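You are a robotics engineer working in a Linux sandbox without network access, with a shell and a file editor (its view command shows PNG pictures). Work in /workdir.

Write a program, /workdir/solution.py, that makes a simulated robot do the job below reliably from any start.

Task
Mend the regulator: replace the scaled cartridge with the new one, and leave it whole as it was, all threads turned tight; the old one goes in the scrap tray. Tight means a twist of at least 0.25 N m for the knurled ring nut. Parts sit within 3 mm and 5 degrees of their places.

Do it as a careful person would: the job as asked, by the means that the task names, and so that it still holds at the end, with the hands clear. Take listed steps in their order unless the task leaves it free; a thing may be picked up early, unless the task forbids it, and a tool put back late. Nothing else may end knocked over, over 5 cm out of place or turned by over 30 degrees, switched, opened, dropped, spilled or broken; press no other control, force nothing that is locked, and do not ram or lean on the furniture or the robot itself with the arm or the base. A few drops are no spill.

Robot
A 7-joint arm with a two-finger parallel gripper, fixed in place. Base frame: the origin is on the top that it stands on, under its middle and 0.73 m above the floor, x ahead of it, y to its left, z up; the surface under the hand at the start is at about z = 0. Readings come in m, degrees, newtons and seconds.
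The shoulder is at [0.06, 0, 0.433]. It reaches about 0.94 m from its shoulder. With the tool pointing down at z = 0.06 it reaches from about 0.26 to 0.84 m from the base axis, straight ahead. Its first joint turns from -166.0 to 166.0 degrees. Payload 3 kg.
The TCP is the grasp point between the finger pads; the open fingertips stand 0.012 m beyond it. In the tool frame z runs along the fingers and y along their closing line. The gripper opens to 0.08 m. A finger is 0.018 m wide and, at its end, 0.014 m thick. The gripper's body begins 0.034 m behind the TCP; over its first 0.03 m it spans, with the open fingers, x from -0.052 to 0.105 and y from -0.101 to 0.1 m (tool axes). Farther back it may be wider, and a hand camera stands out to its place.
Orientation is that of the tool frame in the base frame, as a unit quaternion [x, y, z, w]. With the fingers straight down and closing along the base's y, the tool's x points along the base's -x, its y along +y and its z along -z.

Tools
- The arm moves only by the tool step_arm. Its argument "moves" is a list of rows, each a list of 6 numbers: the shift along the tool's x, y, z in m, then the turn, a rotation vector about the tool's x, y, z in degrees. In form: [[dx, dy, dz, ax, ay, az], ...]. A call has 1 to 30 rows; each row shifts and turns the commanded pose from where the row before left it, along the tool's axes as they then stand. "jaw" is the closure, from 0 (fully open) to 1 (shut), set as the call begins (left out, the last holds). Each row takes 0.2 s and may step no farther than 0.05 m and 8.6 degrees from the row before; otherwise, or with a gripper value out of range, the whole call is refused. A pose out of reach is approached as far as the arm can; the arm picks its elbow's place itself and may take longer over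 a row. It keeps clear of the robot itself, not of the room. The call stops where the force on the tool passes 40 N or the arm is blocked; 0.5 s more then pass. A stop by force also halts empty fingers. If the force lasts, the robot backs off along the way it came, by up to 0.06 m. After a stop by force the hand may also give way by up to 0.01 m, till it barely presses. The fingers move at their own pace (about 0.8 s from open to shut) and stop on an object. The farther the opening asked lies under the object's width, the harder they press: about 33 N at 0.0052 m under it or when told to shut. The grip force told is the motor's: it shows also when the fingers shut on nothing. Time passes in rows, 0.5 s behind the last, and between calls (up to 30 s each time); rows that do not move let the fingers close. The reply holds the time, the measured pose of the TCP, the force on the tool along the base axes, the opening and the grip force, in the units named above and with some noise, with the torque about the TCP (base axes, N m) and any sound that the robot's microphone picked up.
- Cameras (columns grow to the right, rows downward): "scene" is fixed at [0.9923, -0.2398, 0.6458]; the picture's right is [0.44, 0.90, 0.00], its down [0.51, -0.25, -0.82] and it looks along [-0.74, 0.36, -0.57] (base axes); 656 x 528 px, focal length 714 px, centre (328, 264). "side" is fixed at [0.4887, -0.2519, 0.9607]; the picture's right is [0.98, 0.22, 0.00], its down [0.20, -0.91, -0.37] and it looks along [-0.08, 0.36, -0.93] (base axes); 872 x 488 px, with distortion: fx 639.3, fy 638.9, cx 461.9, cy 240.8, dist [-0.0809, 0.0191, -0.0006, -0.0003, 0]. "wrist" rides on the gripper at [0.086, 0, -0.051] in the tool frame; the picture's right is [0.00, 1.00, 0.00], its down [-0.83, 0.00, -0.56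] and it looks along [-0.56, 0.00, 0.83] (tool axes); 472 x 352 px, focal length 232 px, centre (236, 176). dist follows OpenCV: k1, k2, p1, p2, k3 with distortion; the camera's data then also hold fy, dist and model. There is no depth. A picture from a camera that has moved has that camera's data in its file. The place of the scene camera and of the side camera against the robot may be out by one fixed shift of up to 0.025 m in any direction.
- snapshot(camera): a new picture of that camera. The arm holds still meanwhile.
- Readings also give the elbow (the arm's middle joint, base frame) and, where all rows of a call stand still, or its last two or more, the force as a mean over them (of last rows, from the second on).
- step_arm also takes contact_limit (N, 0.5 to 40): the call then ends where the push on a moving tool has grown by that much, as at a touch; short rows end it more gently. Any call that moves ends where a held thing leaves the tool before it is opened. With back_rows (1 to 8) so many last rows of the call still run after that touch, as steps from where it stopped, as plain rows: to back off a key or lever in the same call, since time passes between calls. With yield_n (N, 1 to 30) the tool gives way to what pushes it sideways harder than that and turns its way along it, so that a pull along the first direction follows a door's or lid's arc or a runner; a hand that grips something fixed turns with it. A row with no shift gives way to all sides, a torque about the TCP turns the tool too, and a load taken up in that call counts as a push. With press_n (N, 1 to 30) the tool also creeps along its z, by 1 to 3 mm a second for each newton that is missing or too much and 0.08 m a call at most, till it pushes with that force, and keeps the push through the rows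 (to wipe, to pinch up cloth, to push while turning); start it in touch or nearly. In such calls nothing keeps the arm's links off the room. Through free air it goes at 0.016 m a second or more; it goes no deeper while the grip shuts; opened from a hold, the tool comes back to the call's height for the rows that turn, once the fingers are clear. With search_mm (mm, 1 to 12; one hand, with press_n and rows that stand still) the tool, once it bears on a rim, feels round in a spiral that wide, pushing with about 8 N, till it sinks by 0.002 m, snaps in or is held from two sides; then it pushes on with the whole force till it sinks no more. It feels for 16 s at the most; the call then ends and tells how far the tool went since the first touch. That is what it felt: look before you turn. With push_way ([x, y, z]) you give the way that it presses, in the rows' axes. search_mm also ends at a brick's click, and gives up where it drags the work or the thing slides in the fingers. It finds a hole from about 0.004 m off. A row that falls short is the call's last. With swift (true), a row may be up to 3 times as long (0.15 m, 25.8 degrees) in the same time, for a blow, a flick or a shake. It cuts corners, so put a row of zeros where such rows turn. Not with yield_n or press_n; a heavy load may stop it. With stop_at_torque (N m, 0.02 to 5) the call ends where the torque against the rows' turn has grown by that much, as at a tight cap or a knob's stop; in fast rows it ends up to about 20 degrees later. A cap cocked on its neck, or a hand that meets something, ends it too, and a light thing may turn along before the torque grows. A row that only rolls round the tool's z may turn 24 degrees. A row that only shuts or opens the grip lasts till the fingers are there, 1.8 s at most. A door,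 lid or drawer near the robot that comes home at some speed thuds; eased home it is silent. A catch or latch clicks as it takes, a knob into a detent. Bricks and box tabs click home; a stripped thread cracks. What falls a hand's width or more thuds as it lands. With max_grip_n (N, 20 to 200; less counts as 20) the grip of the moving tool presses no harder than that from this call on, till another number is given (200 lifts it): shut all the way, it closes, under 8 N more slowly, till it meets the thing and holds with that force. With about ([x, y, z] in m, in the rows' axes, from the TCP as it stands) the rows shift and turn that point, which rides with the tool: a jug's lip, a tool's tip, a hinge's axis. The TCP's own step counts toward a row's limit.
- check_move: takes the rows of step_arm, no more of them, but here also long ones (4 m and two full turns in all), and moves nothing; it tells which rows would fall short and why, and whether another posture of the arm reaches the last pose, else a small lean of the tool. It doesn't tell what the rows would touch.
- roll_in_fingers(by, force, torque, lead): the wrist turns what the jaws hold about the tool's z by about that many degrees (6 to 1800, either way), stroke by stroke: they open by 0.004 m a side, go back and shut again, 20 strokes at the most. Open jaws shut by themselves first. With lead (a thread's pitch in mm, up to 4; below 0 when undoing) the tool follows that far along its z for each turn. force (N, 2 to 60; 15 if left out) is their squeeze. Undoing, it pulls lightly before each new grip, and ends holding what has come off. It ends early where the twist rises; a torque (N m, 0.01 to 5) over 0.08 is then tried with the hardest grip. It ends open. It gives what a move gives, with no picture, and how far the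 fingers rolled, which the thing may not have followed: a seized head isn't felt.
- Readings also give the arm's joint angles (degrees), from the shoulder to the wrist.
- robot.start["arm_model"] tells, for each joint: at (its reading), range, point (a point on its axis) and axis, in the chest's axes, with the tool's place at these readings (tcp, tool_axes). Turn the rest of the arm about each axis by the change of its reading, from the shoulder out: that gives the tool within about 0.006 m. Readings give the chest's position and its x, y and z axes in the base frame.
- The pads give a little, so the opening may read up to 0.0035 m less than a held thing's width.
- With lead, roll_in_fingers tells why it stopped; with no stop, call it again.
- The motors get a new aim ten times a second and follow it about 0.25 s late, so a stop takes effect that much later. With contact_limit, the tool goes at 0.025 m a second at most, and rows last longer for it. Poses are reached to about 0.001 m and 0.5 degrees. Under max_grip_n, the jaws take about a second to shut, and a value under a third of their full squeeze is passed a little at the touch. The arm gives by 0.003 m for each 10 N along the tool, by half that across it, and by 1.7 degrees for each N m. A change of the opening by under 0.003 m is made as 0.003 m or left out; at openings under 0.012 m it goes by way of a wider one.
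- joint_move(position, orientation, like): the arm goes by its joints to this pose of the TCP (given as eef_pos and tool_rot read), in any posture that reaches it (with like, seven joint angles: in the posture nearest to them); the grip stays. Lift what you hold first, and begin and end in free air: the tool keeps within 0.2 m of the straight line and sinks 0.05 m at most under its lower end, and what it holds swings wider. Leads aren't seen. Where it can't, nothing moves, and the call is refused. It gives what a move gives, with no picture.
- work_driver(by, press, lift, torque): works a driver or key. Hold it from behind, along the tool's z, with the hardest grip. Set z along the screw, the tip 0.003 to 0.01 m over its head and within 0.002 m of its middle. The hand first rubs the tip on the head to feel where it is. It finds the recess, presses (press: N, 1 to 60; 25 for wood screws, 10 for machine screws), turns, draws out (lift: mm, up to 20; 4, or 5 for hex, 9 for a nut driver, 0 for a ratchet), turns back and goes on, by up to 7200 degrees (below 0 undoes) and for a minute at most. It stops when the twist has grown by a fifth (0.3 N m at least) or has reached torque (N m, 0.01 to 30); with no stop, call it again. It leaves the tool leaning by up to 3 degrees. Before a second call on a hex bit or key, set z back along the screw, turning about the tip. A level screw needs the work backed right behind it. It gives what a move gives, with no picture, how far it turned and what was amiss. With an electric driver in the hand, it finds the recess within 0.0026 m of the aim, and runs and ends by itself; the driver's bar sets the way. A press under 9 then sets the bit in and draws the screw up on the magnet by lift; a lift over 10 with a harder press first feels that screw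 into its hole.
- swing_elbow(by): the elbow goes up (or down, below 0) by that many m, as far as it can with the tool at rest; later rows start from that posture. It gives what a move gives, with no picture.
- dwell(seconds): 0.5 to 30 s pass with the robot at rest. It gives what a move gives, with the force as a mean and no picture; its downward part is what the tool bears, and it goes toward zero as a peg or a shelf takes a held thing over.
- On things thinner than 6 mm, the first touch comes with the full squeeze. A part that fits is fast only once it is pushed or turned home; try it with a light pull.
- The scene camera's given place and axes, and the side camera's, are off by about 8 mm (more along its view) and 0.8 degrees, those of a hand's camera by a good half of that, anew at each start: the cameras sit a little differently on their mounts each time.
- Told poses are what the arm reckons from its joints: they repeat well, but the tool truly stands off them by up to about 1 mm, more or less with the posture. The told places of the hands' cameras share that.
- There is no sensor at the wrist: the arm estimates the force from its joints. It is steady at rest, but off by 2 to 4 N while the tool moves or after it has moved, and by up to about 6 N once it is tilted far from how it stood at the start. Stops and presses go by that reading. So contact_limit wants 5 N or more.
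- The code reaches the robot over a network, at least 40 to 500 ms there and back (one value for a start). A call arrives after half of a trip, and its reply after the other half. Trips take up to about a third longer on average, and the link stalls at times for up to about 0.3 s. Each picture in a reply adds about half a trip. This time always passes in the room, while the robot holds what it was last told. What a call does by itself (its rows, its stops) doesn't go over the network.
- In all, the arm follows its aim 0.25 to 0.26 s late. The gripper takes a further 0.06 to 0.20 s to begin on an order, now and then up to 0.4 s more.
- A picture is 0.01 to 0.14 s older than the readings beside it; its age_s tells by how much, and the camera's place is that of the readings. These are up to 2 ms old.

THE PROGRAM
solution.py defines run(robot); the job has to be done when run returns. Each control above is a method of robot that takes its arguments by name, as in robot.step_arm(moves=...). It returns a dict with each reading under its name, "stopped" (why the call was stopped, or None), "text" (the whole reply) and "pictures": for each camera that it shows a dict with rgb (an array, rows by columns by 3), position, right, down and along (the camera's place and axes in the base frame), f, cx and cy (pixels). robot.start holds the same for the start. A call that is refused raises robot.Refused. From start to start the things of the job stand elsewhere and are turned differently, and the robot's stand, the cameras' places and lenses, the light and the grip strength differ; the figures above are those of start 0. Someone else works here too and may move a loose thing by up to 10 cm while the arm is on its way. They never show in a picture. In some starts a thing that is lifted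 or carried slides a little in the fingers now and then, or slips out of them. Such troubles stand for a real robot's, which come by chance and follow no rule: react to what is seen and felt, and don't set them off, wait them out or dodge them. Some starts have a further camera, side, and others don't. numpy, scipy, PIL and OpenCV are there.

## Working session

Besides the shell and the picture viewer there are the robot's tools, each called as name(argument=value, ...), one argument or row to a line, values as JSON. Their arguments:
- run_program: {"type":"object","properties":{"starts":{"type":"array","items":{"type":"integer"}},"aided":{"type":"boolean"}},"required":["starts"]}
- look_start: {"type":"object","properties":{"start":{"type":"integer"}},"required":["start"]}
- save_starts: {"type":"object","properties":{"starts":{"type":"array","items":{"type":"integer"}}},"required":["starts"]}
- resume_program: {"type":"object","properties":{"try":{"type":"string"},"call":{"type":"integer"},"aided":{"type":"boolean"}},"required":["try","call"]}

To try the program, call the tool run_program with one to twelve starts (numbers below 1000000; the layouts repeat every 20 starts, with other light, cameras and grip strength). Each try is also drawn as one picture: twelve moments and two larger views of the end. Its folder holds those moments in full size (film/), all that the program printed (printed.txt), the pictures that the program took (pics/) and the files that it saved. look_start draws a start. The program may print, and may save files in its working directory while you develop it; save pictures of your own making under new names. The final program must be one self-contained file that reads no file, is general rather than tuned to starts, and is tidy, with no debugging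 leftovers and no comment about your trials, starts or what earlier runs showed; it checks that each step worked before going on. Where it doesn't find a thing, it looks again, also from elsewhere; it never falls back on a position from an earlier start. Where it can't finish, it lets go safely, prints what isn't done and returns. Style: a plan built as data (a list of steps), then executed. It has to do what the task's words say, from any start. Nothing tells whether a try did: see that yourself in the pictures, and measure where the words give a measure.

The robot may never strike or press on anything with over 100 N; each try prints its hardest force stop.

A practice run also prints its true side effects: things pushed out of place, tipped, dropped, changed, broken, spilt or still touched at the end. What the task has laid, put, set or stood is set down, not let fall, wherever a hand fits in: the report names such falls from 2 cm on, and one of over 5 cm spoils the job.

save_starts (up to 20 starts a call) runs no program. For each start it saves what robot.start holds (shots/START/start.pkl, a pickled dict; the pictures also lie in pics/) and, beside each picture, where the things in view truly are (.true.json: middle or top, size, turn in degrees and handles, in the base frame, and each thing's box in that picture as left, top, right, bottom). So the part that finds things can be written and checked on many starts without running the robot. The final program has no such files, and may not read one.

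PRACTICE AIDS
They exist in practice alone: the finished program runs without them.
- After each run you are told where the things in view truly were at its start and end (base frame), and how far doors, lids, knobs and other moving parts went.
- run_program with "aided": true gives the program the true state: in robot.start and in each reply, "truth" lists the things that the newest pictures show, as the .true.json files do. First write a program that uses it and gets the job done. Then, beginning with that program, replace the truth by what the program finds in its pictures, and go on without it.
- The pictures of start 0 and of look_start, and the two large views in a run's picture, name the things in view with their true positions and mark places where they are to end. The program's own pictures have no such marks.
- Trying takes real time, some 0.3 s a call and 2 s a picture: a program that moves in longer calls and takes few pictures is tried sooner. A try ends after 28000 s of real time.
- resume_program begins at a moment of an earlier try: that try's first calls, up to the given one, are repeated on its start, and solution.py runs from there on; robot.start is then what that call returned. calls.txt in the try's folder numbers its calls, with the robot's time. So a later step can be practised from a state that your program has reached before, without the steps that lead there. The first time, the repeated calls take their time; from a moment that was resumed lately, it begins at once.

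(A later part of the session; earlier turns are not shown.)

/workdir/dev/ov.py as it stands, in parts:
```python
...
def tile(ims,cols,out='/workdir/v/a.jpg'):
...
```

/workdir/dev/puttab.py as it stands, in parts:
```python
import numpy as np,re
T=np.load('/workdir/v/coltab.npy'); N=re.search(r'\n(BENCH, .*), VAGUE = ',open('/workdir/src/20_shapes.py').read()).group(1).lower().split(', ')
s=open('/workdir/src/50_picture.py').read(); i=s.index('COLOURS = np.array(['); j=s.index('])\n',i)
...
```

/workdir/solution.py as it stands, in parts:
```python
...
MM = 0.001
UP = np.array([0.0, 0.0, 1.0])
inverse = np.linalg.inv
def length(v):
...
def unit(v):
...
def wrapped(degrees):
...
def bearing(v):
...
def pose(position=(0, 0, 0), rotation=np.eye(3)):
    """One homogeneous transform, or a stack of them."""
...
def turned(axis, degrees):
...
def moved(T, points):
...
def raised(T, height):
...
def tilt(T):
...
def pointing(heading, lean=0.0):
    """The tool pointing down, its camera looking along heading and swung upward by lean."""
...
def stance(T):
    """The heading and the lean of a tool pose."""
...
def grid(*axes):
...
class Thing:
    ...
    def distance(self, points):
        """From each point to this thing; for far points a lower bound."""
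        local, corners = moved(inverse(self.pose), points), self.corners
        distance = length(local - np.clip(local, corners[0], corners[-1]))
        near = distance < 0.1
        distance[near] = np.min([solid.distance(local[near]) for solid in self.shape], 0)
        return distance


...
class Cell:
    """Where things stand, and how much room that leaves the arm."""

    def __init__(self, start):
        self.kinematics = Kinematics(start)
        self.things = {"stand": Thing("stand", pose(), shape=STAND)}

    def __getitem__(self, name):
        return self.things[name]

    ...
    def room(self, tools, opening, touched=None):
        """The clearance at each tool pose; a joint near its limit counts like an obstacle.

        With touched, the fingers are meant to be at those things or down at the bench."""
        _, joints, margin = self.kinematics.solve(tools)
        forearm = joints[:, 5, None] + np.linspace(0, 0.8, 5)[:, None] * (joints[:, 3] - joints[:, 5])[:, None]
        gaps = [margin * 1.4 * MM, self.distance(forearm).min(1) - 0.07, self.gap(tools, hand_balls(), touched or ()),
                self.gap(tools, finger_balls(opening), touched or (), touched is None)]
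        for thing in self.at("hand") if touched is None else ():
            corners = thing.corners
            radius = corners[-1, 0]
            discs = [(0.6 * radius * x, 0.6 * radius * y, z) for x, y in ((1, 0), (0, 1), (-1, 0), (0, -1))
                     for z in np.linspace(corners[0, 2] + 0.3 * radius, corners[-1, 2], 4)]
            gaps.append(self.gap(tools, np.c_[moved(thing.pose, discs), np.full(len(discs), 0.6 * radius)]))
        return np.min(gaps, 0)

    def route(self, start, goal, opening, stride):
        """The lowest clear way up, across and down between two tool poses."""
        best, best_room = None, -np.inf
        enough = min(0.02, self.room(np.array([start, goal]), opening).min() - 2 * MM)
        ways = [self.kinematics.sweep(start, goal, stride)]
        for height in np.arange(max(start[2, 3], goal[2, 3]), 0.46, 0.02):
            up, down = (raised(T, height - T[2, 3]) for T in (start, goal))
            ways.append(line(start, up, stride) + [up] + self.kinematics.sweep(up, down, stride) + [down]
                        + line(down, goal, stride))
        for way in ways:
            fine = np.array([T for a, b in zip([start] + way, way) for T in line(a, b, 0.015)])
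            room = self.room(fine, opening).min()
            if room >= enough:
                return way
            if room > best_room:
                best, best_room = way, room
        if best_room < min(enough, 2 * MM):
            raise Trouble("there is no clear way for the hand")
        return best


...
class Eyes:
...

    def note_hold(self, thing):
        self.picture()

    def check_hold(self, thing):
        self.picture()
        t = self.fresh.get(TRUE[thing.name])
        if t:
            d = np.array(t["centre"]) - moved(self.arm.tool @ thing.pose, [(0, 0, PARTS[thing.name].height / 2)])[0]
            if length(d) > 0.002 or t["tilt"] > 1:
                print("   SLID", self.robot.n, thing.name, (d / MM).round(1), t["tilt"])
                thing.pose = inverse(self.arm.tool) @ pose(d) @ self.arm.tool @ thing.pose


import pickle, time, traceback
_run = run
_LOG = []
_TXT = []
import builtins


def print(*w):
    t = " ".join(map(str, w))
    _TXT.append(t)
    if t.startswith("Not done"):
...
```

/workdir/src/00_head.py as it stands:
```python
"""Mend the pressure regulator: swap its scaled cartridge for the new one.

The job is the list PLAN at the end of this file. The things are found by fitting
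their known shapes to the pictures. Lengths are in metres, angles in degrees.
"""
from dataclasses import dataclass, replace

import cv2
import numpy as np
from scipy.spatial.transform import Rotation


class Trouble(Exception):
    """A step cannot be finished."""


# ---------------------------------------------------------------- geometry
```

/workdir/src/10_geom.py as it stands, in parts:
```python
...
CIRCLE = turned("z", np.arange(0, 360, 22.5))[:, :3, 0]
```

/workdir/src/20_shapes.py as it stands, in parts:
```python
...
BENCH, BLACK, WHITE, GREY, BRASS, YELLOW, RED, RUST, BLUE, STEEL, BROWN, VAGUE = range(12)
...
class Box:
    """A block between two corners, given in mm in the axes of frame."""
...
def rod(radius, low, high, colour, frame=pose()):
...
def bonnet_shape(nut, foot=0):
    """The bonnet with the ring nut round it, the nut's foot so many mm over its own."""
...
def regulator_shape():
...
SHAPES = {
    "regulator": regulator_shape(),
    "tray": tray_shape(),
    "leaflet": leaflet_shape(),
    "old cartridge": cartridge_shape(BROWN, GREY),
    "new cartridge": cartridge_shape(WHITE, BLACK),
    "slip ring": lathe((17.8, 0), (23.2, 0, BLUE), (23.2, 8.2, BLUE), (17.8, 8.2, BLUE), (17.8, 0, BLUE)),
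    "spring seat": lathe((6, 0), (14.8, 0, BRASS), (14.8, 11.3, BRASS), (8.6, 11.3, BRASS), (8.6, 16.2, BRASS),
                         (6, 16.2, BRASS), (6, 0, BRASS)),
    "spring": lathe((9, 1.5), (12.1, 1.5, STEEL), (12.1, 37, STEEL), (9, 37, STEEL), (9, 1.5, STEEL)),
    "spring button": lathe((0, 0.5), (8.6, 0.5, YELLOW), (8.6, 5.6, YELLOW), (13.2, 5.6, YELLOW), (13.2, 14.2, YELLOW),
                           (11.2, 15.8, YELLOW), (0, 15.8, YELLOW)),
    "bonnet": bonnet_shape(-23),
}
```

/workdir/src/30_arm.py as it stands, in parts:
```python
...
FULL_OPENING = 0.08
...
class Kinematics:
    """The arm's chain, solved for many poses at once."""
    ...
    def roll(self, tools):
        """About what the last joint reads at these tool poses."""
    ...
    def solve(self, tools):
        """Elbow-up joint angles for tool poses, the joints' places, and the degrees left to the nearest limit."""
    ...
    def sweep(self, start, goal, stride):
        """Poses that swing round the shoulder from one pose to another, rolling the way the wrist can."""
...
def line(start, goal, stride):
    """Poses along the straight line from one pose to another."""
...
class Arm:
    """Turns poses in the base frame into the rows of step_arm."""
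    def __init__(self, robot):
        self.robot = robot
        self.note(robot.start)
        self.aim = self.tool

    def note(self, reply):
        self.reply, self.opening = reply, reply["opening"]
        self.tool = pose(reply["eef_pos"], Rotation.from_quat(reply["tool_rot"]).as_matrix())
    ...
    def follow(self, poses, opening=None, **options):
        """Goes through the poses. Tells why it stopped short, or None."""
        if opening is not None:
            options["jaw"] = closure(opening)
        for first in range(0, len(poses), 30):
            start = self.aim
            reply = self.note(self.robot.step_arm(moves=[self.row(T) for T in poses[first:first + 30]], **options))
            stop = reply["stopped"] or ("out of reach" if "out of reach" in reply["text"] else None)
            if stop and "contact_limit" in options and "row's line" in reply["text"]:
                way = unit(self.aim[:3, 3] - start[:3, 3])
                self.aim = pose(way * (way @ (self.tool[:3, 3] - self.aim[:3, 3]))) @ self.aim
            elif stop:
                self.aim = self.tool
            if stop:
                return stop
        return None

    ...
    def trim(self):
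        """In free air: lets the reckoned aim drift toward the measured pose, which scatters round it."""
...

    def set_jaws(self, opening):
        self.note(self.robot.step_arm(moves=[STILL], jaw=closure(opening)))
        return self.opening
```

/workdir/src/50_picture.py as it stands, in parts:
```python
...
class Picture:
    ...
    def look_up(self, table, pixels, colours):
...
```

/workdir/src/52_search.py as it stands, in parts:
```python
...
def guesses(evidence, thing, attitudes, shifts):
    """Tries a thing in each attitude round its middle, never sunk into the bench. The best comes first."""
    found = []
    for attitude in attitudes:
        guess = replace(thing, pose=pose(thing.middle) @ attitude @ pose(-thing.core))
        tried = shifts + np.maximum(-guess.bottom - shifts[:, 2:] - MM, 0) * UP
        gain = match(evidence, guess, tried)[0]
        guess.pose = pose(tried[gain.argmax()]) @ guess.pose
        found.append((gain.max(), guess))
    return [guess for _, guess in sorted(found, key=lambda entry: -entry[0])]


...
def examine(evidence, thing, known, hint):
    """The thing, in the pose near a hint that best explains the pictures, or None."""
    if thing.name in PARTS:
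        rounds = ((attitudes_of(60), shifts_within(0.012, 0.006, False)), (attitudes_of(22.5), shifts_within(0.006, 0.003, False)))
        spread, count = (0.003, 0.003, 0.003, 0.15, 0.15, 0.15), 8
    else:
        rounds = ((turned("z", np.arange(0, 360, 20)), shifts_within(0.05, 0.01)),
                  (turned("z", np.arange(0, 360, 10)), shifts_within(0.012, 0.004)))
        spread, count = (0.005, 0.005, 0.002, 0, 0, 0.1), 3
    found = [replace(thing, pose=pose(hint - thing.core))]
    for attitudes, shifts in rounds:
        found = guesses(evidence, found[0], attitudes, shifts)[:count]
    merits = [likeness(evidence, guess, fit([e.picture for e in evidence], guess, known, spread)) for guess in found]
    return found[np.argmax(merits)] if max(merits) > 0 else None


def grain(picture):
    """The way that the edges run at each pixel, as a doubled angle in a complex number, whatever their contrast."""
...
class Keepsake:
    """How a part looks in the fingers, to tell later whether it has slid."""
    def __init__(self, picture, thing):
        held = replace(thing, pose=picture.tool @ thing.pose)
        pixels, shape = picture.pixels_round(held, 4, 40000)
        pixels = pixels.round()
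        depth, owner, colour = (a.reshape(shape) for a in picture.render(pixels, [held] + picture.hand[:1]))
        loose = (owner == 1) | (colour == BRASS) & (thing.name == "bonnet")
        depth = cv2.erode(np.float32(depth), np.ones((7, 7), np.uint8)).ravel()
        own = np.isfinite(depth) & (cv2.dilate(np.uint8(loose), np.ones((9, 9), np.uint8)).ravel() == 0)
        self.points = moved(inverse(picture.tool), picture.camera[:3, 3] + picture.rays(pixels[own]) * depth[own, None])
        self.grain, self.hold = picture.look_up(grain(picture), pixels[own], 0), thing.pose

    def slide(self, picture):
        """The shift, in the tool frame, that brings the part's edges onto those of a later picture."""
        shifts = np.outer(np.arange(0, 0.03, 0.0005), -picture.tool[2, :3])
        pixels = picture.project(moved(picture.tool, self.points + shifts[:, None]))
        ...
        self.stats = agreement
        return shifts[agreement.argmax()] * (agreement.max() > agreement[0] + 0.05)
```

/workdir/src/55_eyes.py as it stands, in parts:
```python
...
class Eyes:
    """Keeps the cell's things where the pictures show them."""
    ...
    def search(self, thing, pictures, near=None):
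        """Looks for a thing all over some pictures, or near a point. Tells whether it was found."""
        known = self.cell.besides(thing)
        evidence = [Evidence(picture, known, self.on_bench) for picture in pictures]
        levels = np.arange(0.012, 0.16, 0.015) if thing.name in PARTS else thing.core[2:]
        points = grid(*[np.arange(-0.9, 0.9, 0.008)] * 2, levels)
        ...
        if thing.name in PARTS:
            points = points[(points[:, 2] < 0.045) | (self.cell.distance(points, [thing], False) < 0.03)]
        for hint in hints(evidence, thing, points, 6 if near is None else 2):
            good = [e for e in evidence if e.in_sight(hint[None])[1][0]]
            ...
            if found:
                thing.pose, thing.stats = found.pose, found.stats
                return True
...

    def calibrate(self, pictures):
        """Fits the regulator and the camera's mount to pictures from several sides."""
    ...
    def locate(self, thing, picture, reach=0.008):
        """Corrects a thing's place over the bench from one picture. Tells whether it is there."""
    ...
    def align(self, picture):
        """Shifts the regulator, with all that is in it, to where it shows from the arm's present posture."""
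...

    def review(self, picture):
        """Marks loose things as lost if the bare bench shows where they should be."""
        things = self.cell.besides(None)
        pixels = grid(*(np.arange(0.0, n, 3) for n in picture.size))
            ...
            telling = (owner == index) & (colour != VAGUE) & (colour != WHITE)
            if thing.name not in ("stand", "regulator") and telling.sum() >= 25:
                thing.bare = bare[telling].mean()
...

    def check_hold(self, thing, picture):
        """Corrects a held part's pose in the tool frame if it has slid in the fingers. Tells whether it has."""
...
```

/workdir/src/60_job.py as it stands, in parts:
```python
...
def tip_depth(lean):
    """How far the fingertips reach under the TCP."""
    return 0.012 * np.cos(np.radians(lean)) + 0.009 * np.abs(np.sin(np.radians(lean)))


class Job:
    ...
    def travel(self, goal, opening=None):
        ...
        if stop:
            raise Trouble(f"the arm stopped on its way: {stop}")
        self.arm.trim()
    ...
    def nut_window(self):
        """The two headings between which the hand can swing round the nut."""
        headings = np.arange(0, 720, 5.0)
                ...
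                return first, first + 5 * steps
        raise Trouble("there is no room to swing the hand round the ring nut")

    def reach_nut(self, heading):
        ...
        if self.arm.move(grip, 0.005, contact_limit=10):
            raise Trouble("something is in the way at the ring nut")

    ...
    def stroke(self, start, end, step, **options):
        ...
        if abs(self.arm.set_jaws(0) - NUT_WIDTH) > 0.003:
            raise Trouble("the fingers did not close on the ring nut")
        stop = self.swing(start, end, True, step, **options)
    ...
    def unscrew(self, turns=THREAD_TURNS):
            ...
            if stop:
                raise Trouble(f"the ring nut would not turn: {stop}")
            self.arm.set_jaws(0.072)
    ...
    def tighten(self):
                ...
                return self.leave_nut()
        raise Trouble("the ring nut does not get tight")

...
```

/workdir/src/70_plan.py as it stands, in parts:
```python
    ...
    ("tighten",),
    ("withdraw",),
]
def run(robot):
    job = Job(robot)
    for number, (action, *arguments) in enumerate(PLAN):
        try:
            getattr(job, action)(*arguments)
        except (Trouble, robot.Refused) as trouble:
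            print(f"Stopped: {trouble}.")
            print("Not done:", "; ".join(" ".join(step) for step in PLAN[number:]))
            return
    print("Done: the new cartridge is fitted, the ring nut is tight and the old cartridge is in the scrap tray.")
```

```bash
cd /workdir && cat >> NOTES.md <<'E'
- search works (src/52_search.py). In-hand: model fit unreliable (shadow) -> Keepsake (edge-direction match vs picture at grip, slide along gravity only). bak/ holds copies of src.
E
python3 - <<'E'
s=open('src/00_head.py').read()
s=s.replace('''class Trouble(Exception):
    """A step cannot be finished."""
''','''class Trouble(Exception):
    """A step cannot be finished."""


class Setback(Trouble):
    """Something went amiss that a fresh look and another try may mend."""
''')
open('src/00_head.py','w').write(s)

s=open('src/20_shapes.py').read()
s=s.replace('''    "regulator": regulator_shape(),
''','''    "stand": [Box((-216, -115, 0), (148, 228, 100), VAGUE)] + rod(95, 0, 430, VAGUE, pose((0.04, 0, 0))),
    "regulator": regulator_shape(),
''')
s=s.replace('''    "bonnet": bonnet_shape(-23),
}
''','''    "bonnet": bonnet_shape(-23),
}
NUT_LOOSE = {"regulator": bonnet_shape(-17), "bench": bonnet_shape(0), "astray": bonnet_shape(12)}


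def shape_at(name, where):
    """A part's shape where it rests: the loose ring nut rides up on the bonnet."""
    return NUT_LOOSE.get(where, SHAPES[name]) if name == "bonnet" else SHAPES[name]
''')
open('src/20_shapes.py','w').write(s)

s=open('src/30_arm.py').read()
s=s.replace('''        self.aim = self.tool

    def note''','''        self.aim = self.tool
        self.load = None  # the width of what the fingers carry

    def note''')
s=s.replace('''            if stop:
                return stop
        return None
''','''            if self.load and ("left the tool" in (stop or "") or self.opening < self.load - 0.004):
                self.load = None
                raise Setback("the part slipped out of the fingers")
            if stop:
                return stop
        return None
''')
s=s.replace('''    def set_jaws(self, opening):
''','''    def set_jaws(self, opening):
        self.load = None
''')
open('src/30_arm.py','w').write(s)

s=open('src/52_search.py').read()
s=s.replace('''    found = [replace(thing, pose=pose(hint - thing.core))]
    for attitudes, shifts in rounds:
        found = guesses(evidence, found[0], attitudes, shifts)[:count]
    merits''','''    found = []
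    for shape in NUT_LOOSE.values() if thing.name == "bonnet" else [thing.shape]:
        best = [replace(thing, pose=pose(hint - thing.core), shape=shape)]
        for attitudes, shifts in rounds:
            best = guesses(evidence, best[0], attitudes, shifts)[:count]
        found += best
    merits''')
s=s.replace("(agreement.max() > agreement[0] + 0.05)","(agreement.max() > max(agreement[0] + 0.1, 0.25))")
s=s.replace("self.grain, self.hold = picture.look_up(grain(picture), pixels[own], 0), thing.pose","self.grain = picture.look_up(grain(picture), pixels[own], 0)")
s=s.replace("(0.005, 0.005, 0.002, 0, 0, 0.1), 3","(0.005, 0.005, 0.002 * (thing.name == \"regulator\"), 0, 0, 0.1), 3")
open('src/52_search.py','w').write(s)
E
cat > src/40_cell.py <<'E'
# ---------------------------------------------------------------- the work cell


@dataclass(frozen=True)
class Part:
    seat: float             # the height of its foot in the whole regulator
    grip: float             # how far over its foot it is taken
    sink: float             # how far under that the fingertips end while it stands
    width: float            # the opening in that grip
    righting: float         # the tilt from which it falls back on its foot
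    reversible: bool = False


PARTS = {
    "old cartridge": Part(0.035, 0.062, 0.011, 0.0112, 12),
    "new cartridge": Part(0.035, 0.062, 0.011, 0.0112, 12),
    "slip ring": Part(0.078, 0.004, 0.0025, 0.046, 50, True),
    "spring seat": Part(0.082, 0.006, -0.0005, 0.029, 40),
    "spring": Part(0.094, 0.019, 0.008, 0.025, 15, True),
    "spring button": Part(0.128, 0.010, 0.007, 0.026, 20),
    "bonnet": Part(0.087, 0.052, 0.012, 0.037, 15),
}
STACK = ["new cartridge", "slip ring", "spring seat", "spring", "spring button", "bonnet"]
CLEAR, ROOMY = 0.007, 0.025


@dataclass(eq=False)
class Thing:
    """where is one of regulator (in its place there), bench (upright on it), tray, hand and astray."""
    name: str
    pose: np.ndarray        # in the base frame; while it is in the hand, in the tool frame
    where: str = "bench"
    shape: list = None
    known: bool = True      # whether the pose holds

    def __post_init__(self):
        self.shape = self.shape or SHAPES[self.name]

    @property
    def place(self):
        return self.pose[:3, 3]

    @property
    def points(self):
        return np.vstack([solid.points for solid in self.shape])

    @property
    def corners(self):
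        return grid(*zip(self.points.min(0), self.points.max(0)))

    @property
    def bottom(self):
        return moved(self.pose, self.points)[:, 2].min()

    @property
    def core(self):
        """A point in the thing's bulk, in its own frame."""
        return min(self.corners[:, 2].mean(), 0.04) * UP

    @property
    def middle(self):
        return moved(self.pose, [self.core])[0]

    def distance(self, points):
        """From each point to this thing; for far points a lower bound."""
        local, corners = moved(inverse(self.pose), points), self.corners
        distance = length(local - np.clip(local, corners[0], corners[-1]))
        near = distance < 0.1
        distance[near] = np.min([solid.distance(local[near]) for solid in self.shape], 0)
        return distance

    def balls(self):
        """Balls (x, y, z, radius) that roughly fill a round part."""
        radius, (low, high) = 0.6 * self.corners[-1, 0], self.corners[[0, -1], 2]
        centres = np.vstack([CIRCLE[::4] * radius + z * UP for z in np.linspace(low, high, 4)])
        return np.c_[moved(self.pose, centres), np.full(len(centres), radius)]


def hand_balls():
    """Balls that fill the gripper's body, its camera and the wrist."""
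    body = [(0, y, z, r) for y in np.linspace(-0.083, 0.083, 9) for z, r in ((-0.053, 0.021), (-0.085, 0.026))]
    camera = [(0.086, 0, -0.053, 0.022), (0.055, 0, -0.066, 0.018), (-0.03, 0, -0.06, 0.02)]
    return np.array(body + camera + [(0, 0, -0.125, 0.048), (0, 0, -0.17, 0.055), (0, 0, -0.22, 0.06)])


def finger_balls(opening):
    return np.array([(x, side * (opening / 2 + y), z, 0.002) for side in (-1, 1) for x in (-0.007, 0, 0.007)
                     for z, back in ((0.01, 0.012), (0, 0.014), (-0.012, 0.022), (-0.028, 0.028))
                     for y in (0.002, back / 2, back)])


def tip_depth(lean):
    """How far the fingertips reach under the TCP."""
    return 0.012 * np.cos(np.radians(lean)) + 0.009 * np.abs(np.sin(np.radians(lean)))


class Cell:
    """Where things stand, and how much room that leaves the arm."""

    def __init__(self, start):
        self.kinematics = Kinematics(start)
        self.things = {name: Thing(name, pose(), known=name == "stand") for name in SHAPES}

    def __getitem__(self, name):
        return self.things[name]

    def at(self, where):
        return [thing for thing in self.things.values() if thing.where == where]

    def lost(self):
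        return [thing for thing in self.things.values() if not thing.known]

    def besides(self, *things):
        """All other things whose place in the cell is known."""
        return [other for other in self.things.values() if other.known and other.where != "hand" and other not in things]

    def stack(self):
        """The regulator and the parts in it, from the bottom up."""
        return [self["regulator"]] + sorted(self.at("regulator"), key=lambda thing: STACK.index(thing.name)
                                            if thing.name in STACK else -1)

    def seat(self, name):
        return raised(self["regulator"].pose, PARTS[name].seat)

    @property
    def level(self):
        return self["regulator"].place[2]

    @property
    def floor(self):
        """The hand keeps over this height: that of the bench, or of any lost thing that may stand on it."""
        return self.level + max([0] + [thing.corners[-1, 2] + 0.015 for thing in self.lost()])

    def distance(self, points, things, floor=True):
        flat = points.reshape(-1, 3)
        distances = [thing.distance(flat) for thing in things] + [flat[:, 2] - self.floor] * floor
        return np.min(distances, 0).reshape(points.shape[:-1])

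    def gap(self, tools, balls, things, floor=True):
        """For each tool pose, the least distance from balls that ride on the tool to some things."""
        return (self.distance(moved(tools, balls[:, :3]), things, floor) - balls[:, 3]).min(1)

    def room(self, tools, opening, gripped=None):
        """The clearance at each tool pose; a joint near its limit counts like an obstacle.

        Where things are gripped, the fingers may come close to what is firm: the bench, the tray and the regulator."""
        _, joints, margin = self.kinematics.solve(tools)
        forearm = joints[:, 5, None] + np.linspace(0, 0.8, 5)[:, None] * (joints[:, 3] - joints[:, 5])[:, None]
        things, fingers = self.besides(*gripped or ()), finger_balls(opening)
        gaps = [margin * 1.4 * MM, self.distance(forearm, things).min(1) - 0.07, self.gap(tools, hand_balls(), things)]
        if gripped is None:
            gaps.append(self.gap(tools, np.vstack([fingers] + [thing.balls() for thing in self.at("hand")]), things))
        else:
            firm = [thing for thing in things if thing in self.stack() or thing.name == "tray"]
            gaps.append(self.gap(tools, fingers, [thing for thing in things if thing not in firm], False) + 3 * MM)
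            gaps.append(np.where(self.gap(raised(tools, 2 * MM), fingers, firm) > MM, np.inf, 0))
        return np.min(gaps, 0)

    def headroom(self, thing, others):
        """How far a part must go straight up to be well clear of what is round it."""
        bottom, radius = thing.bottom, length(moved(thing.pose, thing.points)[:, :2] - thing.middle[:2]).max()
        points = np.vstack([moved(other.pose, other.points) for other in others])
        close = length(points[:, :2] - thing.middle[:2]) < radius + 0.012
        return max(points[close, 2].max(initial=0) - bottom + 0.025, 0.05)

    def route(self, start, goal, opening, stride):
        """The lowest clear way up, across and down between two tool poses."""
        best, best_room = None, -np.inf
        enough = min(0.02, self.room(np.array([start, goal]), opening).min() - 2 * MM)
        ways = [self.kinematics.sweep(start, goal, stride)]
        for height in np.arange(max(start[2, 3], goal[2, 3]), 0.5, 0.02):
            up, down = (raised(T, height - T[2, 3]) for T in (start, goal))
            ways.append(line(start, up, stride) + [up] + self.kinematics.sweep(up, down, stride) + [down]
                        + line(down, goal, stride))
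        for way in ways:
            fine = np.array([T for a, b in zip([start] + way, way) for T in line(a, b, 0.015)])
            room = self.room(fine, opening).min()
            if room >= enough:
                return way
            if room > best_room:
                best, best_room = way, room
        return best if best_room >= min(enough, 2 * MM) else None
E
python3 - <<'E'
s=open('/workdir/src/55_eyes.py').read()
i=s.index('    def check_hold')
s=s[:i]+'''    def note_hold(self, thing):
        """Takes over a part that has just been gripped and still rests where it was."""
        picture, others = self.picture(), self.cell.besides(thing)
        hold = centred(inverse(picture.tool) @ thing.pose, PARTS[thing.name].grip)
        thing.pose, thing.where = hold, "hand"
        self.keepsake = Keepsake(picture, thing)
        thing.shape = SHAPES[thing.name]

    def check_hold(self, thing, picture):
        """Corrects a held part's pose if it has slid in the fingers. Tells how far it has."""
        slide = self.keepsake.slide(picture)
        thing.stats = self.keepsake.stats[0].round(2), self.keepsake.stats.max().round(2)
        thing.pose = pose(slide) @ thing.pose
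        self.keepsake = Keepsake(picture, thing)
        return length(slide)


def centred(hold, grip):
    """A part's pose in the tool frame once the closing fingers have pushed it to their middle."""
    point, axis = hold[:3, 3] + grip * hold[:3, 2], unit(hold[:3, 2] * (1, 0, 1))
    across = unit(np.cross(axis, hold[:3, 0]))
    return pose(point * (1, 0, 1) - grip * axis, np.array([np.cross(across, axis), across, axis]).T)
'''
s=s.replace("picture, others = self.picture(), self.cell.besides(thing)","picture = self.picture()")
s=s.replace("self.cell.distance(points, [thing], False)","self.cell.distance(points, known, False)")
s=s.replace("thing.pose, thing.stats = found.pose, found.stats","thing.pose, thing.shape, thing.stats = found.pose, found.shape, found.stats")
s=s.replace("levels = np.arange(0.012, 0.16, 0.015) if thing.name in PARTS else thing.core[2:]","levels = self.cell.level + (np.arange(0.012, 0.16, 0.015) if thing.name in PARTS else thing.core[2:])")
s=s.replace('''    def review(self, picture):''','''    def review(self, picture, trusted):''').replace("things = self.cell.besides(None)","things = self.cell.besides()")
s=s.replace('''if thing.name not in ("stand", "regulator") and telling.sum() >= 25:''','''if thing not in trusted + self.cell.stack() and telling.sum() >= 40:''')
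open('/workdir/src/55_eyes.py','w').write(s)
E
cat > src/60_hand.py <<'E'
# ---------------------------------------------------------------- getting about and looking

HEADINGS = np.arange(-180, 180, 15.0)
TOUCH = 8  # newtons


class Scout:
    """Moves the hand through free air and finds things."""

    def __init__(self, robot):
        self.arm = Arm(robot)
        self.cell = Cell(robot.start)
        self.eyes = Eyes(robot, self.arm, self.cell)
        self.trusted = []  # things that were searched for within the present step

    def travel(self, goal, opening=None):
        stride = 0.03 if self.arm.load else 0.045
        way = self.cell.route(self.arm.aim, goal, max(opening or 0, self.arm.opening), stride)
        if way is None:
            raise Setback("there is no clear way for the hand")
        stop = self.arm.follow(way + [goal], opening)
        if stop:
            raise Setback(f"the arm stopped on its way: {stop}")
        self.arm.trim()

    def rise(self):
        """Goes straight up till the hand, with its load, is clear of everything."""
        heights = np.arange(0.02, 0.26, 0.01)
        room = self.cell.room(raised(self.arm.aim, heights), self.arm.opening)
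        self.arm.move(raised(self.arm.aim, heights[np.argmax(np.minimum(room, ROOMY))]), 0.005, contact_limit=2 * TOUCH)

    def merit(self, tools, room):
        """Roomy poses are best, then those that are easy on the wrist and near at hand."""
        kinematics = self.cell.kinematics
        effort = np.abs(kinematics.roll(tools) - kinematics.roll(self.arm.tool)) + 2 * np.abs(kinematics.solve(tools)[0][:, 4])
        return np.minimum(room, ROOMY) - effort * 0.02 * MM

    def view(self, point, distance, headings=HEADINGS, leans=(0, 15, 30)):
        """Pictures a point from at least so far off, past what stands round it. Gives a list of one picture, or of none."""
        opening = None if self.arm.load else FULL_OPENING
        for far in distance + np.arange(0, 0.21, 0.04):
            tools = pointing(*grid(headings, leans).T)
            cameras = tools @ self.eyes.mount
            tools = pose(point - far * cameras[:, :3, 2] - cameras[:, :3, 3]) @ tools
            sight = point - np.arange(0.03, 0.15, 0.01)[:, None] * cameras[:, None, :3, 2]
            hidden = self.cell.distance(sight, self.cell.besides(), False).min(1) < 2 * MM
            room = self.cell.room(tools, FULL_OPENING)
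            merit = np.where(room > 2 * CLEAR, self.merit(tools, room) - 0.02 * hidden, -np.inf)
            if np.isfinite(merit.max()) and self.cell.route(self.arm.aim, tools[merit.argmax()], FULL_OPENING, 0.045):
                self.travel(tools[merit.argmax()], opening)
                return [self.eyes.picture()]
        return []

    def views(self, point, distance, sides, leans=(0, 15, 30)):
        """Pictures of a point from some sides, given in degrees from that of the arm."""
        return [picture for side in sides
                for picture in self.view(point, distance, bearing(point) + side + np.arange(-30, 31, 15), leans)]

    def look(self):
        """A picture from where the hand is, and a check that the loose things in it have not been moved."""
        picture = self.eyes.picture()
        self.eyes.review(picture, self.trusted)
        return picture

    def survey(self):
        """Finds the regulator and all that is round it, and learns how the camera sits on the hand."""
        regulator, leaflet = self.cell["regulator"], self.cell["leaflet"]
        regulator.shape = SHAPES["regulator"] + bonnet_shape(-23, PARTS["bonnet"].seat / MM)
        self.find_regulator(regulator)
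        for name in PARTS.keys() - {"new cartridge"}:
            self.cell.things[name] = Thing(name, self.cell.seat(name), "regulator")
        middle = raised(regulator.pose, 0.05)[:3, 3]
        pictures = self.views(middle, 0.42, (0,))
        try:
            self.find(leaflet, pictures)
        except Trouble:
            del self.cell.things["leaflet"]
        close = self.views(middle, 0.22, (90, 180, -90), (0, 15)) + self.views(middle, 0.24, (-45, 45), (45, 60))
        self.eyes.calibrate(pictures + close)
        regulator.shape = SHAPES["regulator"]
        for thing in self.cell.at("regulator"):
            thing.pose = self.cell.seat(thing.name)
        if leaflet.known:
            self.eyes.search(leaflet, pictures + close, leaflet.middle)
        for thing in self.cell.lost():
            self.find(thing, pictures + close)

    def find_regulator(self, regulator):
        pictures, ahead = [self.eyes.picture(self.arm.reply)], bearing(self.arm.tool[:3, 3])
        for side in (0, -45, 45, -90, 90, -135, 135):
            heading = np.clip(ahead + side, -140, 140)
            self.travel(turned("z", heading) @ pose((0.4, 0, 0.45)) @ pointing(0, 15), FULL_OPENING)
            pictures.append(self.eyes.picture())
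            if self.eyes.search(regulator, pictures[-2:]):
                regulator.known = True
                return
        raise Trouble("the regulator is nowhere to be seen")

    def find(self, thing, pictures=()):
        """Looks for a lost thing: in the pictures at hand, round where it was, then all over the bench."""
        lookouts = moved(self.cell["regulator"].pose, [(0, 0, 0), (0.2, 0.1, 0), (-0.2, 0.1, 0), (-0.2, -0.15, 0),
                                                       (0.2, -0.15, 0), (0, 0.25, 0)])
        self.trusted.append(thing)
        for point in [None] * bool(pictures) + [thing.middle] * bool(thing.place.any()) + list(lookouts):
            if point is not None:
                pictures = self.views(point, 0.3, (-60, 60))
            if not self.eyes.search(thing, pictures):
                continue
            if thing.name in PARTS:
                if not self.eyes.search(thing, self.views(thing.middle, 0.16, (-110, 0, 110), (-15, 0, 15)), thing.middle):
                    continue
                self.classify(thing)
            thing.known = True
            return
        raise Trouble(f"the {thing.name} is nowhere to be seen")

    def classify(self, thing):
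        """Says where a part that has just been found is, and squares its pose if it stands properly."""
        if PARTS[thing.name].reversible and tilt(thing.pose) > 90:
            thing.pose = thing.pose @ pose(2 * thing.core) @ turned("x", 180)
        upright, height, tray = tilt(thing.pose) < 5, thing.place[2] - self.cell.level, self.cell["tray"]
        inside = tray.known and (np.abs(moved(inverse(tray.pose), [thing.middle])[0]) < (0.062, 0.052, 0.05)).all()
        if upright and length(thing.place - self.cell.seat(thing.name)[:3, 3]) < 0.0028:
            thing.where, height = "regulator", PARTS[thing.name].seat
        elif inside:
            thing.where = "tray" if thing.where == "tray" else "astray"
        elif upright and abs(height) < 0.0025:
            thing.where, height = "bench", 0
        else:
            thing.where = "astray"
        if thing.where in ("regulator", "bench"):
            thing.pose = pose((*thing.middle[:2], self.cell.level + height)) @ turned("z", bearing(thing.pose[:3, 0]))
            thing.shape = shape_at(thing.name, thing.where)


E
cat > src/62_carry.py <<'E'
# ---------------------------------------------------------------- carrying parts

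LEANS = (0, 8, 15, 22, 30, 40, -10, -18, 50, 62)
TURNS = np.array([0, 30, -30, 60, -60, 90, -90, 135, -135, 180])


def approach_opening(thing):
    return PARTS[thing.name].width + 0.018


def righting(thing, holds, leans):
    """For holds taken at some leans: the leans at which to let go so that the part ends nearer to upright,
    and the tilt that is left after that."""
    part = PARTS[thing.name]
    upright = np.degrees(np.arctan2(holds[:, 0, 2], -holds[:, 2, 2]))
    if part.reversible:
        middle = (min(LEANS) + max(LEANS)) / 2
        upright = middle + wrapped(2 * (upright - middle)) / 2
    best = np.clip(upright, min(LEANS), max(LEANS))
    left, now = np.abs(upright - best), np.abs(wrapped(upright - leans))
    useful = (left <= part.righting) | (now > 120) & (left < 105)
    return np.where(useful, best, leans), np.where(useful, left, 180)


class Carrier(Scout):
    """Takes parts and sets them down."""

    def __init__(self, robot):
        super().__init__(robot)
        self.blocked = []  # spots where a part would not go down

    def rate(self, tools, thing, headroom):
        """The room round tool poses and on the way down to them."""
        room = self.cell.room(np.concatenate(raised(tools[None], np.array([[0], [headroom / 2], [headroom]]))),
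                              approach_opening(thing), [thing])
        return room.reshape(3, -1).min(0)

    def grips(self, thing):
        """Tool poses whose fingers close across a part, and for each the rank of its lean."""
        part, axis = PARTS[thing.name], thing.pose[:3, 2]
        point = thing.place + part.grip * axis
        sink = part.sink if tilt(thing.pose) < 30 else min(0.006, point[2] - self.cell.level - 2 * MM)
        headings, ranks = grid(HEADINGS + bearing(axis) * (thing.where == "astray"), np.arange(len(LEANS))).T
        leans = np.take(LEANS, ranks.astype(int))
        tools = pose(point + np.outer(tip_depth(leans) - sink, UP)) @ pointing(headings, leans)
        across = np.abs(tools[:, :3, 1] @ axis) < 0.14
        return tools[across], ranks[across]

    def spots(self, thing, where):
        """Points to set a part's foot on, the handiest first."""
        regulator = self.cell["regulator"]
        if where == "regulator":
            below = self.cell.stack()[-1] if thing.name in ("spring seat", "spring", "spring button") else regulator
            return [np.r_[below.place[:2], self.cell.seat(thing.name)[2, 3]]]
        if where == "tray":
            spots = moved(self.cell["tray"].pose, [(0, 0, 0.004), (0.015, 0, 0.004), (-0.015, 0, 0.004)])
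        else:
            spots = moved(regulator.pose, grid(np.arange(-0.26, 0.27, 0.02), np.arange(-0.22, 0.21, 0.02), [0.0]))
            free = self.cell.distance(spots + 0.02 * UP, self.cell.besides(thing), False) > 0.07
            spots = spots[free & (length(spots) > 0.4) & (length(spots) < 0.72)]
            spots = spots[np.argsort(length(spots - regulator.place))]
            spots = [spot for spot in spots if all(length(spot - other) > 0.06 for other in self.blocked)]
            spots = spots[:12] + spots[12:100:8]
        return spots

    def releases(self, thing, where, hold, heading, lean):
        """Tool poses, one for each of TURNS, that set a part down at the origin; the first leaves it turned as it should be."""
        tool = pointing(heading, lean)
        resting = replace(thing, pose=tool @ hold, shape=shape_at(thing.name, where))
        foot = resting.place if tilt(resting.pose) < 1 else np.r_[resting.middle[:2], resting.bottom]
        tool, turn = pose(-foot) @ tool, 0
        if where == "regulator":
            turn = bearing(self.cell["regulator"].pose[:3, 0]) - bearing(resting.pose[:3, 0])
        elif where == "bench":
            lowest = [(moved(tool, balls[:, :3])[:, 2] - balls[:, 3]).min() - margin
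                      for balls, margin in ((hand_balls(), CLEAR + MM), (finger_balls(0), MM))]
            tool = raised(tool, max(-min(lowest), 0))
        return turned("z", turn + TURNS) @ tool

    def choose_release(self, thing, where, holds, headings, leans, merits):
        """Which of some holds to use and where to let go of it, or None."""
        tools = np.concatenate([self.releases(thing, where, *stance) for stance in zip(holds, headings, leans)])
        costs = np.tile(np.abs(TURNS) * 0.02 * MM + (TURNS != 0) * (0.02 if where == "regulator" else 0), len(holds))
        fallback = None
        for spot in self.spots(thing, where):
            placed = pose(spot) @ tools
            headroom = self.cell.headroom(replace(thing, pose=placed[0] @ holds[0]), self.cell.besides(thing))
            room = self.rate(placed, thing, headroom)
            merit = np.minimum(self.merit(placed, room), np.repeat(merits, len(TURNS))) - costs
            choice = np.argmax(np.where(room >= CLEAR, merit, -np.inf))
            if room[choice] >= 2 * CLEAR or room[choice] >= CLEAR and thing.where == "astray":
                return choice // len(TURNS), placed[choice]
            if room[choice] >= CLEAR and fallback is None:
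                fallback = choice // len(TURNS), placed[choice]
        return fallback

    def choose_grip(self, thing, where):
        """The tool poses in which to take a part and to let it go."""
        grips, ranks = self.grips(thing)
        holds = np.array([centred(hold, PARTS[thing.name].grip) for hold in inverse(grips) @ thing.pose])
        headings, leans = stance(grips)
        room = self.rate(grips, thing, self.cell.headroom(thing, self.cell.besides(thing)))
        if where != "tray":
            leans, left = righting(thing, holds, leans)
            ranks = ranks + len(LEANS) * np.round(left / 5)
        for least in (CLEAR, CLEAR / 2):
            for rank in np.unique(ranks[room >= least]):
                some = np.flatnonzero((ranks == rank) & (room >= least))
                found = self.choose_release(thing, where, holds[some], headings[some], leans[some],
                                            self.merit(grips[some], room[some]))
                if found:
                    return grips[some[found[0]]], found[1]
        raise Trouble(f"there is no room to take the {thing.name} to the {where}")

    def take(self, thing, where):
        """Lifts a part. Gives the pose in which it is to be set down."""
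        (grip, release), believed = self.choose_grip(thing, where), thing.place
        headroom = self.cell.headroom(replace(thing, shape=SHAPES[thing.name]), self.cell.besides(thing))
        self.travel(raised(grip, 0.055), approach_opening(thing))
        picture = self.look()
        if thing.where == "regulator":
            self.eyes.align(picture)
            self.eyes.locate(thing, picture, 0)
        elif thing.where == "bench":
            thing.known = self.eyes.locate(thing, picture)
        if self.cell.lost():
            raise Setback("something has been moved")
        grip = pose(thing.place - believed) @ grip
        self.arm.follow([raised(grip, 0.05)] + line(raised(grip, 0.05), grip, 0.005), contact_limit=TOUCH)
        met = self.arm.tool[2, 3] - grip[2, 3]
        if met < 0.004 and self.arm.reply["stopped"]:
            self.arm.move(raised(self.arm.aim, MM))
        if met >= 0.004 or abs(self.arm.set_jaws(0) - PARTS[thing.name].width) > 0.003:
            thing.known = False
            raise Setback(f"the fingers did not get round the {thing.name}")
        origin = replace(thing)
        self.eyes.note_hold(thing)
        self.arm.load = self.arm.opening
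        if self.arm.move(raised(self.arm.aim, headroom), 0.005, contact_limit=1.5 * TOUCH):
            self.arm.move(grip, 0.004, contact_limit=TOUCH)
            thing.pose, thing.where, thing.shape, thing.known = origin.pose, origin.where, origin.shape, origin.where == "regulator"
            raise Stuck(f"the {thing.name} does not come away")
        target = release @ thing.pose
        target[:3, 3] = (release @ centred(inverse(grip) @ origin.pose, PARTS[thing.name].grip))[:3, 3]
        slide = self.eyes.check_hold(thing, self.eyes.picture())
        if slide:
            self.arm.move(raised(self.arm.aim, slide), 0.005, contact_limit=1.5 * TOUCH)
        return target

    def retarget(self, thing, where):
        """A fresh pose in which to set down a part that is already in the hand."""
        holds, (heading, lean) = thing.pose[None], stance(self.arm.aim)
        leans = [lean] if where == "tray" else righting(thing, holds, lean)[0]
        found = self.choose_release(thing, where, holds, [heading], leans, [ROOMY])
        return found and found[1] @ thing.pose

    def put(self, thing, where, target):
        headroom = self.cell.headroom(replace(thing, pose=target), self.cell.besides())
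        self.travel(raised(target @ inverse(thing.pose), headroom))
        picture = self.look()
        self.eyes.check_hold(thing, picture)
        if where != "bench":
            support = self.cell[where]
            believed = support.place
            if where == "regulator":
                self.eyes.align(picture)
            elif not self.eyes.locate(support, picture) and support not in self.trusted:
                support.known = False
            target = pose(support.place - believed) @ target
        if self.cell.lost():
            raise Setback("something has been moved")
        self.lower(thing, where, target)
        standing = tilt(target) < 1 and target[2, 3] < self.spots(thing, where)[0][2] + 0.003
        thing.pose, thing.where, thing.shape = target, where, shape_at(thing.name, where)
        self.arm.set_jaws(approach_opening(thing) + 0.01 * (not standing))
        self.arm.move(raised(self.arm.aim, 0.055), 0.015)
        self.arm.trim()
        picture = self.look()
        if where == "regulator":
            self.eyes.align(picture)
        thing.known = standing and self.eyes.locate(thing, picture, 0 if where == "regulator" else 0.008)

    def lower(self, thing, where, target):
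        """Brings a held part down till it bears on its place."""
        def short():
            return (self.arm.tool @ thing.pose - target)[2, 3]

        tool = target @ inverse(thing.pose)
        over = raised(tool, self.arm.aim[2, 3] - tool[2, 3])
        self.arm.move(over)
        self.arm.move(raised(tool, -0.005), 0.004, contact_limit=TOUCH)
        self.log("down", round(short() / MM, 1), ((self.arm.tool - tool)[:2, 3] / MM).round(1))
        if short() > 0.002:
            self.eyes.check_hold(thing, self.eyes.picture())
        if short() > 0.002 and where == "regulator":
            self.arm.follow([self.arm.aim] * 2, press_n=9, search_mm=2, push_way=(-self.arm.tool[2, :3]).tolist())
            self.arm.aim = self.arm.tool
            self.log("search", round(short() / MM, 1), ((self.arm.tool - tool)[:2, 3] / MM).round(1))
            self.arm.move(raised(tool, self.arm.tool[2, 3] - tool[2, 3] + 0.0003), 0.001)
        if where == "regulator" and abs(short()) > 0.0025 or short() > 0.008:
            self.blocked.append(target[:3, 3])
            raise Setback(f"the {thing.name} does not go down to its place")

    def log(self, *words):
        pass


E
cat > src/64_job.py <<'E'
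# ---------------------------------------------------------------- the job

NUT_GRIP_HEIGHT, NUT_GRIP_LEAN, NUT_GRIP_SHORT = 0.089, 60, 0.0045
NUT_WIDTH, PITCH, THREAD = 0.0545, 0.002, 3 * 360
TIGHT = 0.5  # N m, twice what is asked
TRIES = 12


class Job(Carrier):
    """The steps that the plan is made of."""

    def __init__(self, robot):
        super().__init__(robot)
        self.nut_turned = 0.0  # degrees from tight
        self.stack_seen = True

    def do(self, action, *arguments):
        """Works at a step till it says that it is done, and recovers from setbacks."""
        self.trusted, self.setbacks = [], 0
        for _ in range(3 * TRIES):
            try:
                if action != "survey" and self.cell.lost():
                    self.rise()
                    self.find(self.cell.lost()[0])
                elif getattr(self, action)(*arguments):
                    return
            except Setback as setback:
                self.setbacks += 1
                self.log("setback", str(setback))
                if self.setbacks == TRIES:
                    raise
                self.recover()
        raise Trouble("the parts do not stay where they are put")

    def recover(self):
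        self.stack_seen = False
        for thing in self.cell.at("hand") if not self.arm.load else ():
            thing.pose, thing.where, thing.known = self.arm.tool @ thing.pose, "astray", False
            thing.pose[2, 3] = self.cell.level
        if not self.arm.load:
            self.arm.set_jaws(min(self.arm.opening + 0.02, FULL_OPENING))
        self.rise()

    def give_up(self):
        """Sets down what the hand holds and takes the hand clear."""
        for thing in self.cell.at("hand") if self.arm.load else ():
            try:
                self.carry(thing, "bench")
            except Trouble:
                self.arm.load = None
                self.arm.move(raised(self.arm.aim, -self.arm.aim[2, 3]), 0.005, contact_limit=TOUCH)
        self.arm.set_jaws(min(self.arm.opening + 0.02, FULL_OPENING))
        self.rise()

    # ---- the parts

    def move(self, name, where):
        """One carry toward having a part at a place. Tells whether it is there."""
        thing, held, astray = self.cell[name], self.cell.at("hand"), self.cell.at("astray")
        stack = self.cell.stack()[1:]
        if held:
            self.carry(held[0], where if held[0] is thing and (where == "tray" or self.setbacks % 3 == 1) else "bench")
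        elif astray:
            top = max(astray, key=lambda other: other.middle[2])
            self.carry(top, "tray" if top.name == "old cartridge" else "bench")
        elif where != "regulator":
            if thing.where == where:
                return True
            self.carry(*((stack[-1], "bench") if thing in stack[:-1] else (thing, where)))
        elif not self.stack_seen:
            self.check_stack()
        else:
            wanted = [self.cell[other] for other in STACK[:STACK.index(name) + 1]]
            if stack == wanted:
                return True
            self.carry(*((wanted[len(stack)], "regulator") if stack == wanted[:len(stack)] else (stack[-1], "bench")))
        return False

    def carry(self, thing, where):
        try:
            target = self.retarget(thing, where) if thing.where == "hand" else self.take(thing, where)
        except Stuck:
            if thing.name != "bonnet" or thing.where != "regulator":
                raise
            self.recover()
            self.nut_turned -= 270
            self.unscrew()
            return
        if target is None and where != "bench":
            return self.carry(thing, "bench")
        if target is None:
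            raise Trouble(f"there is no room to set the {thing.name} down")
        self.put(thing, where, target)

    def check_stack(self):
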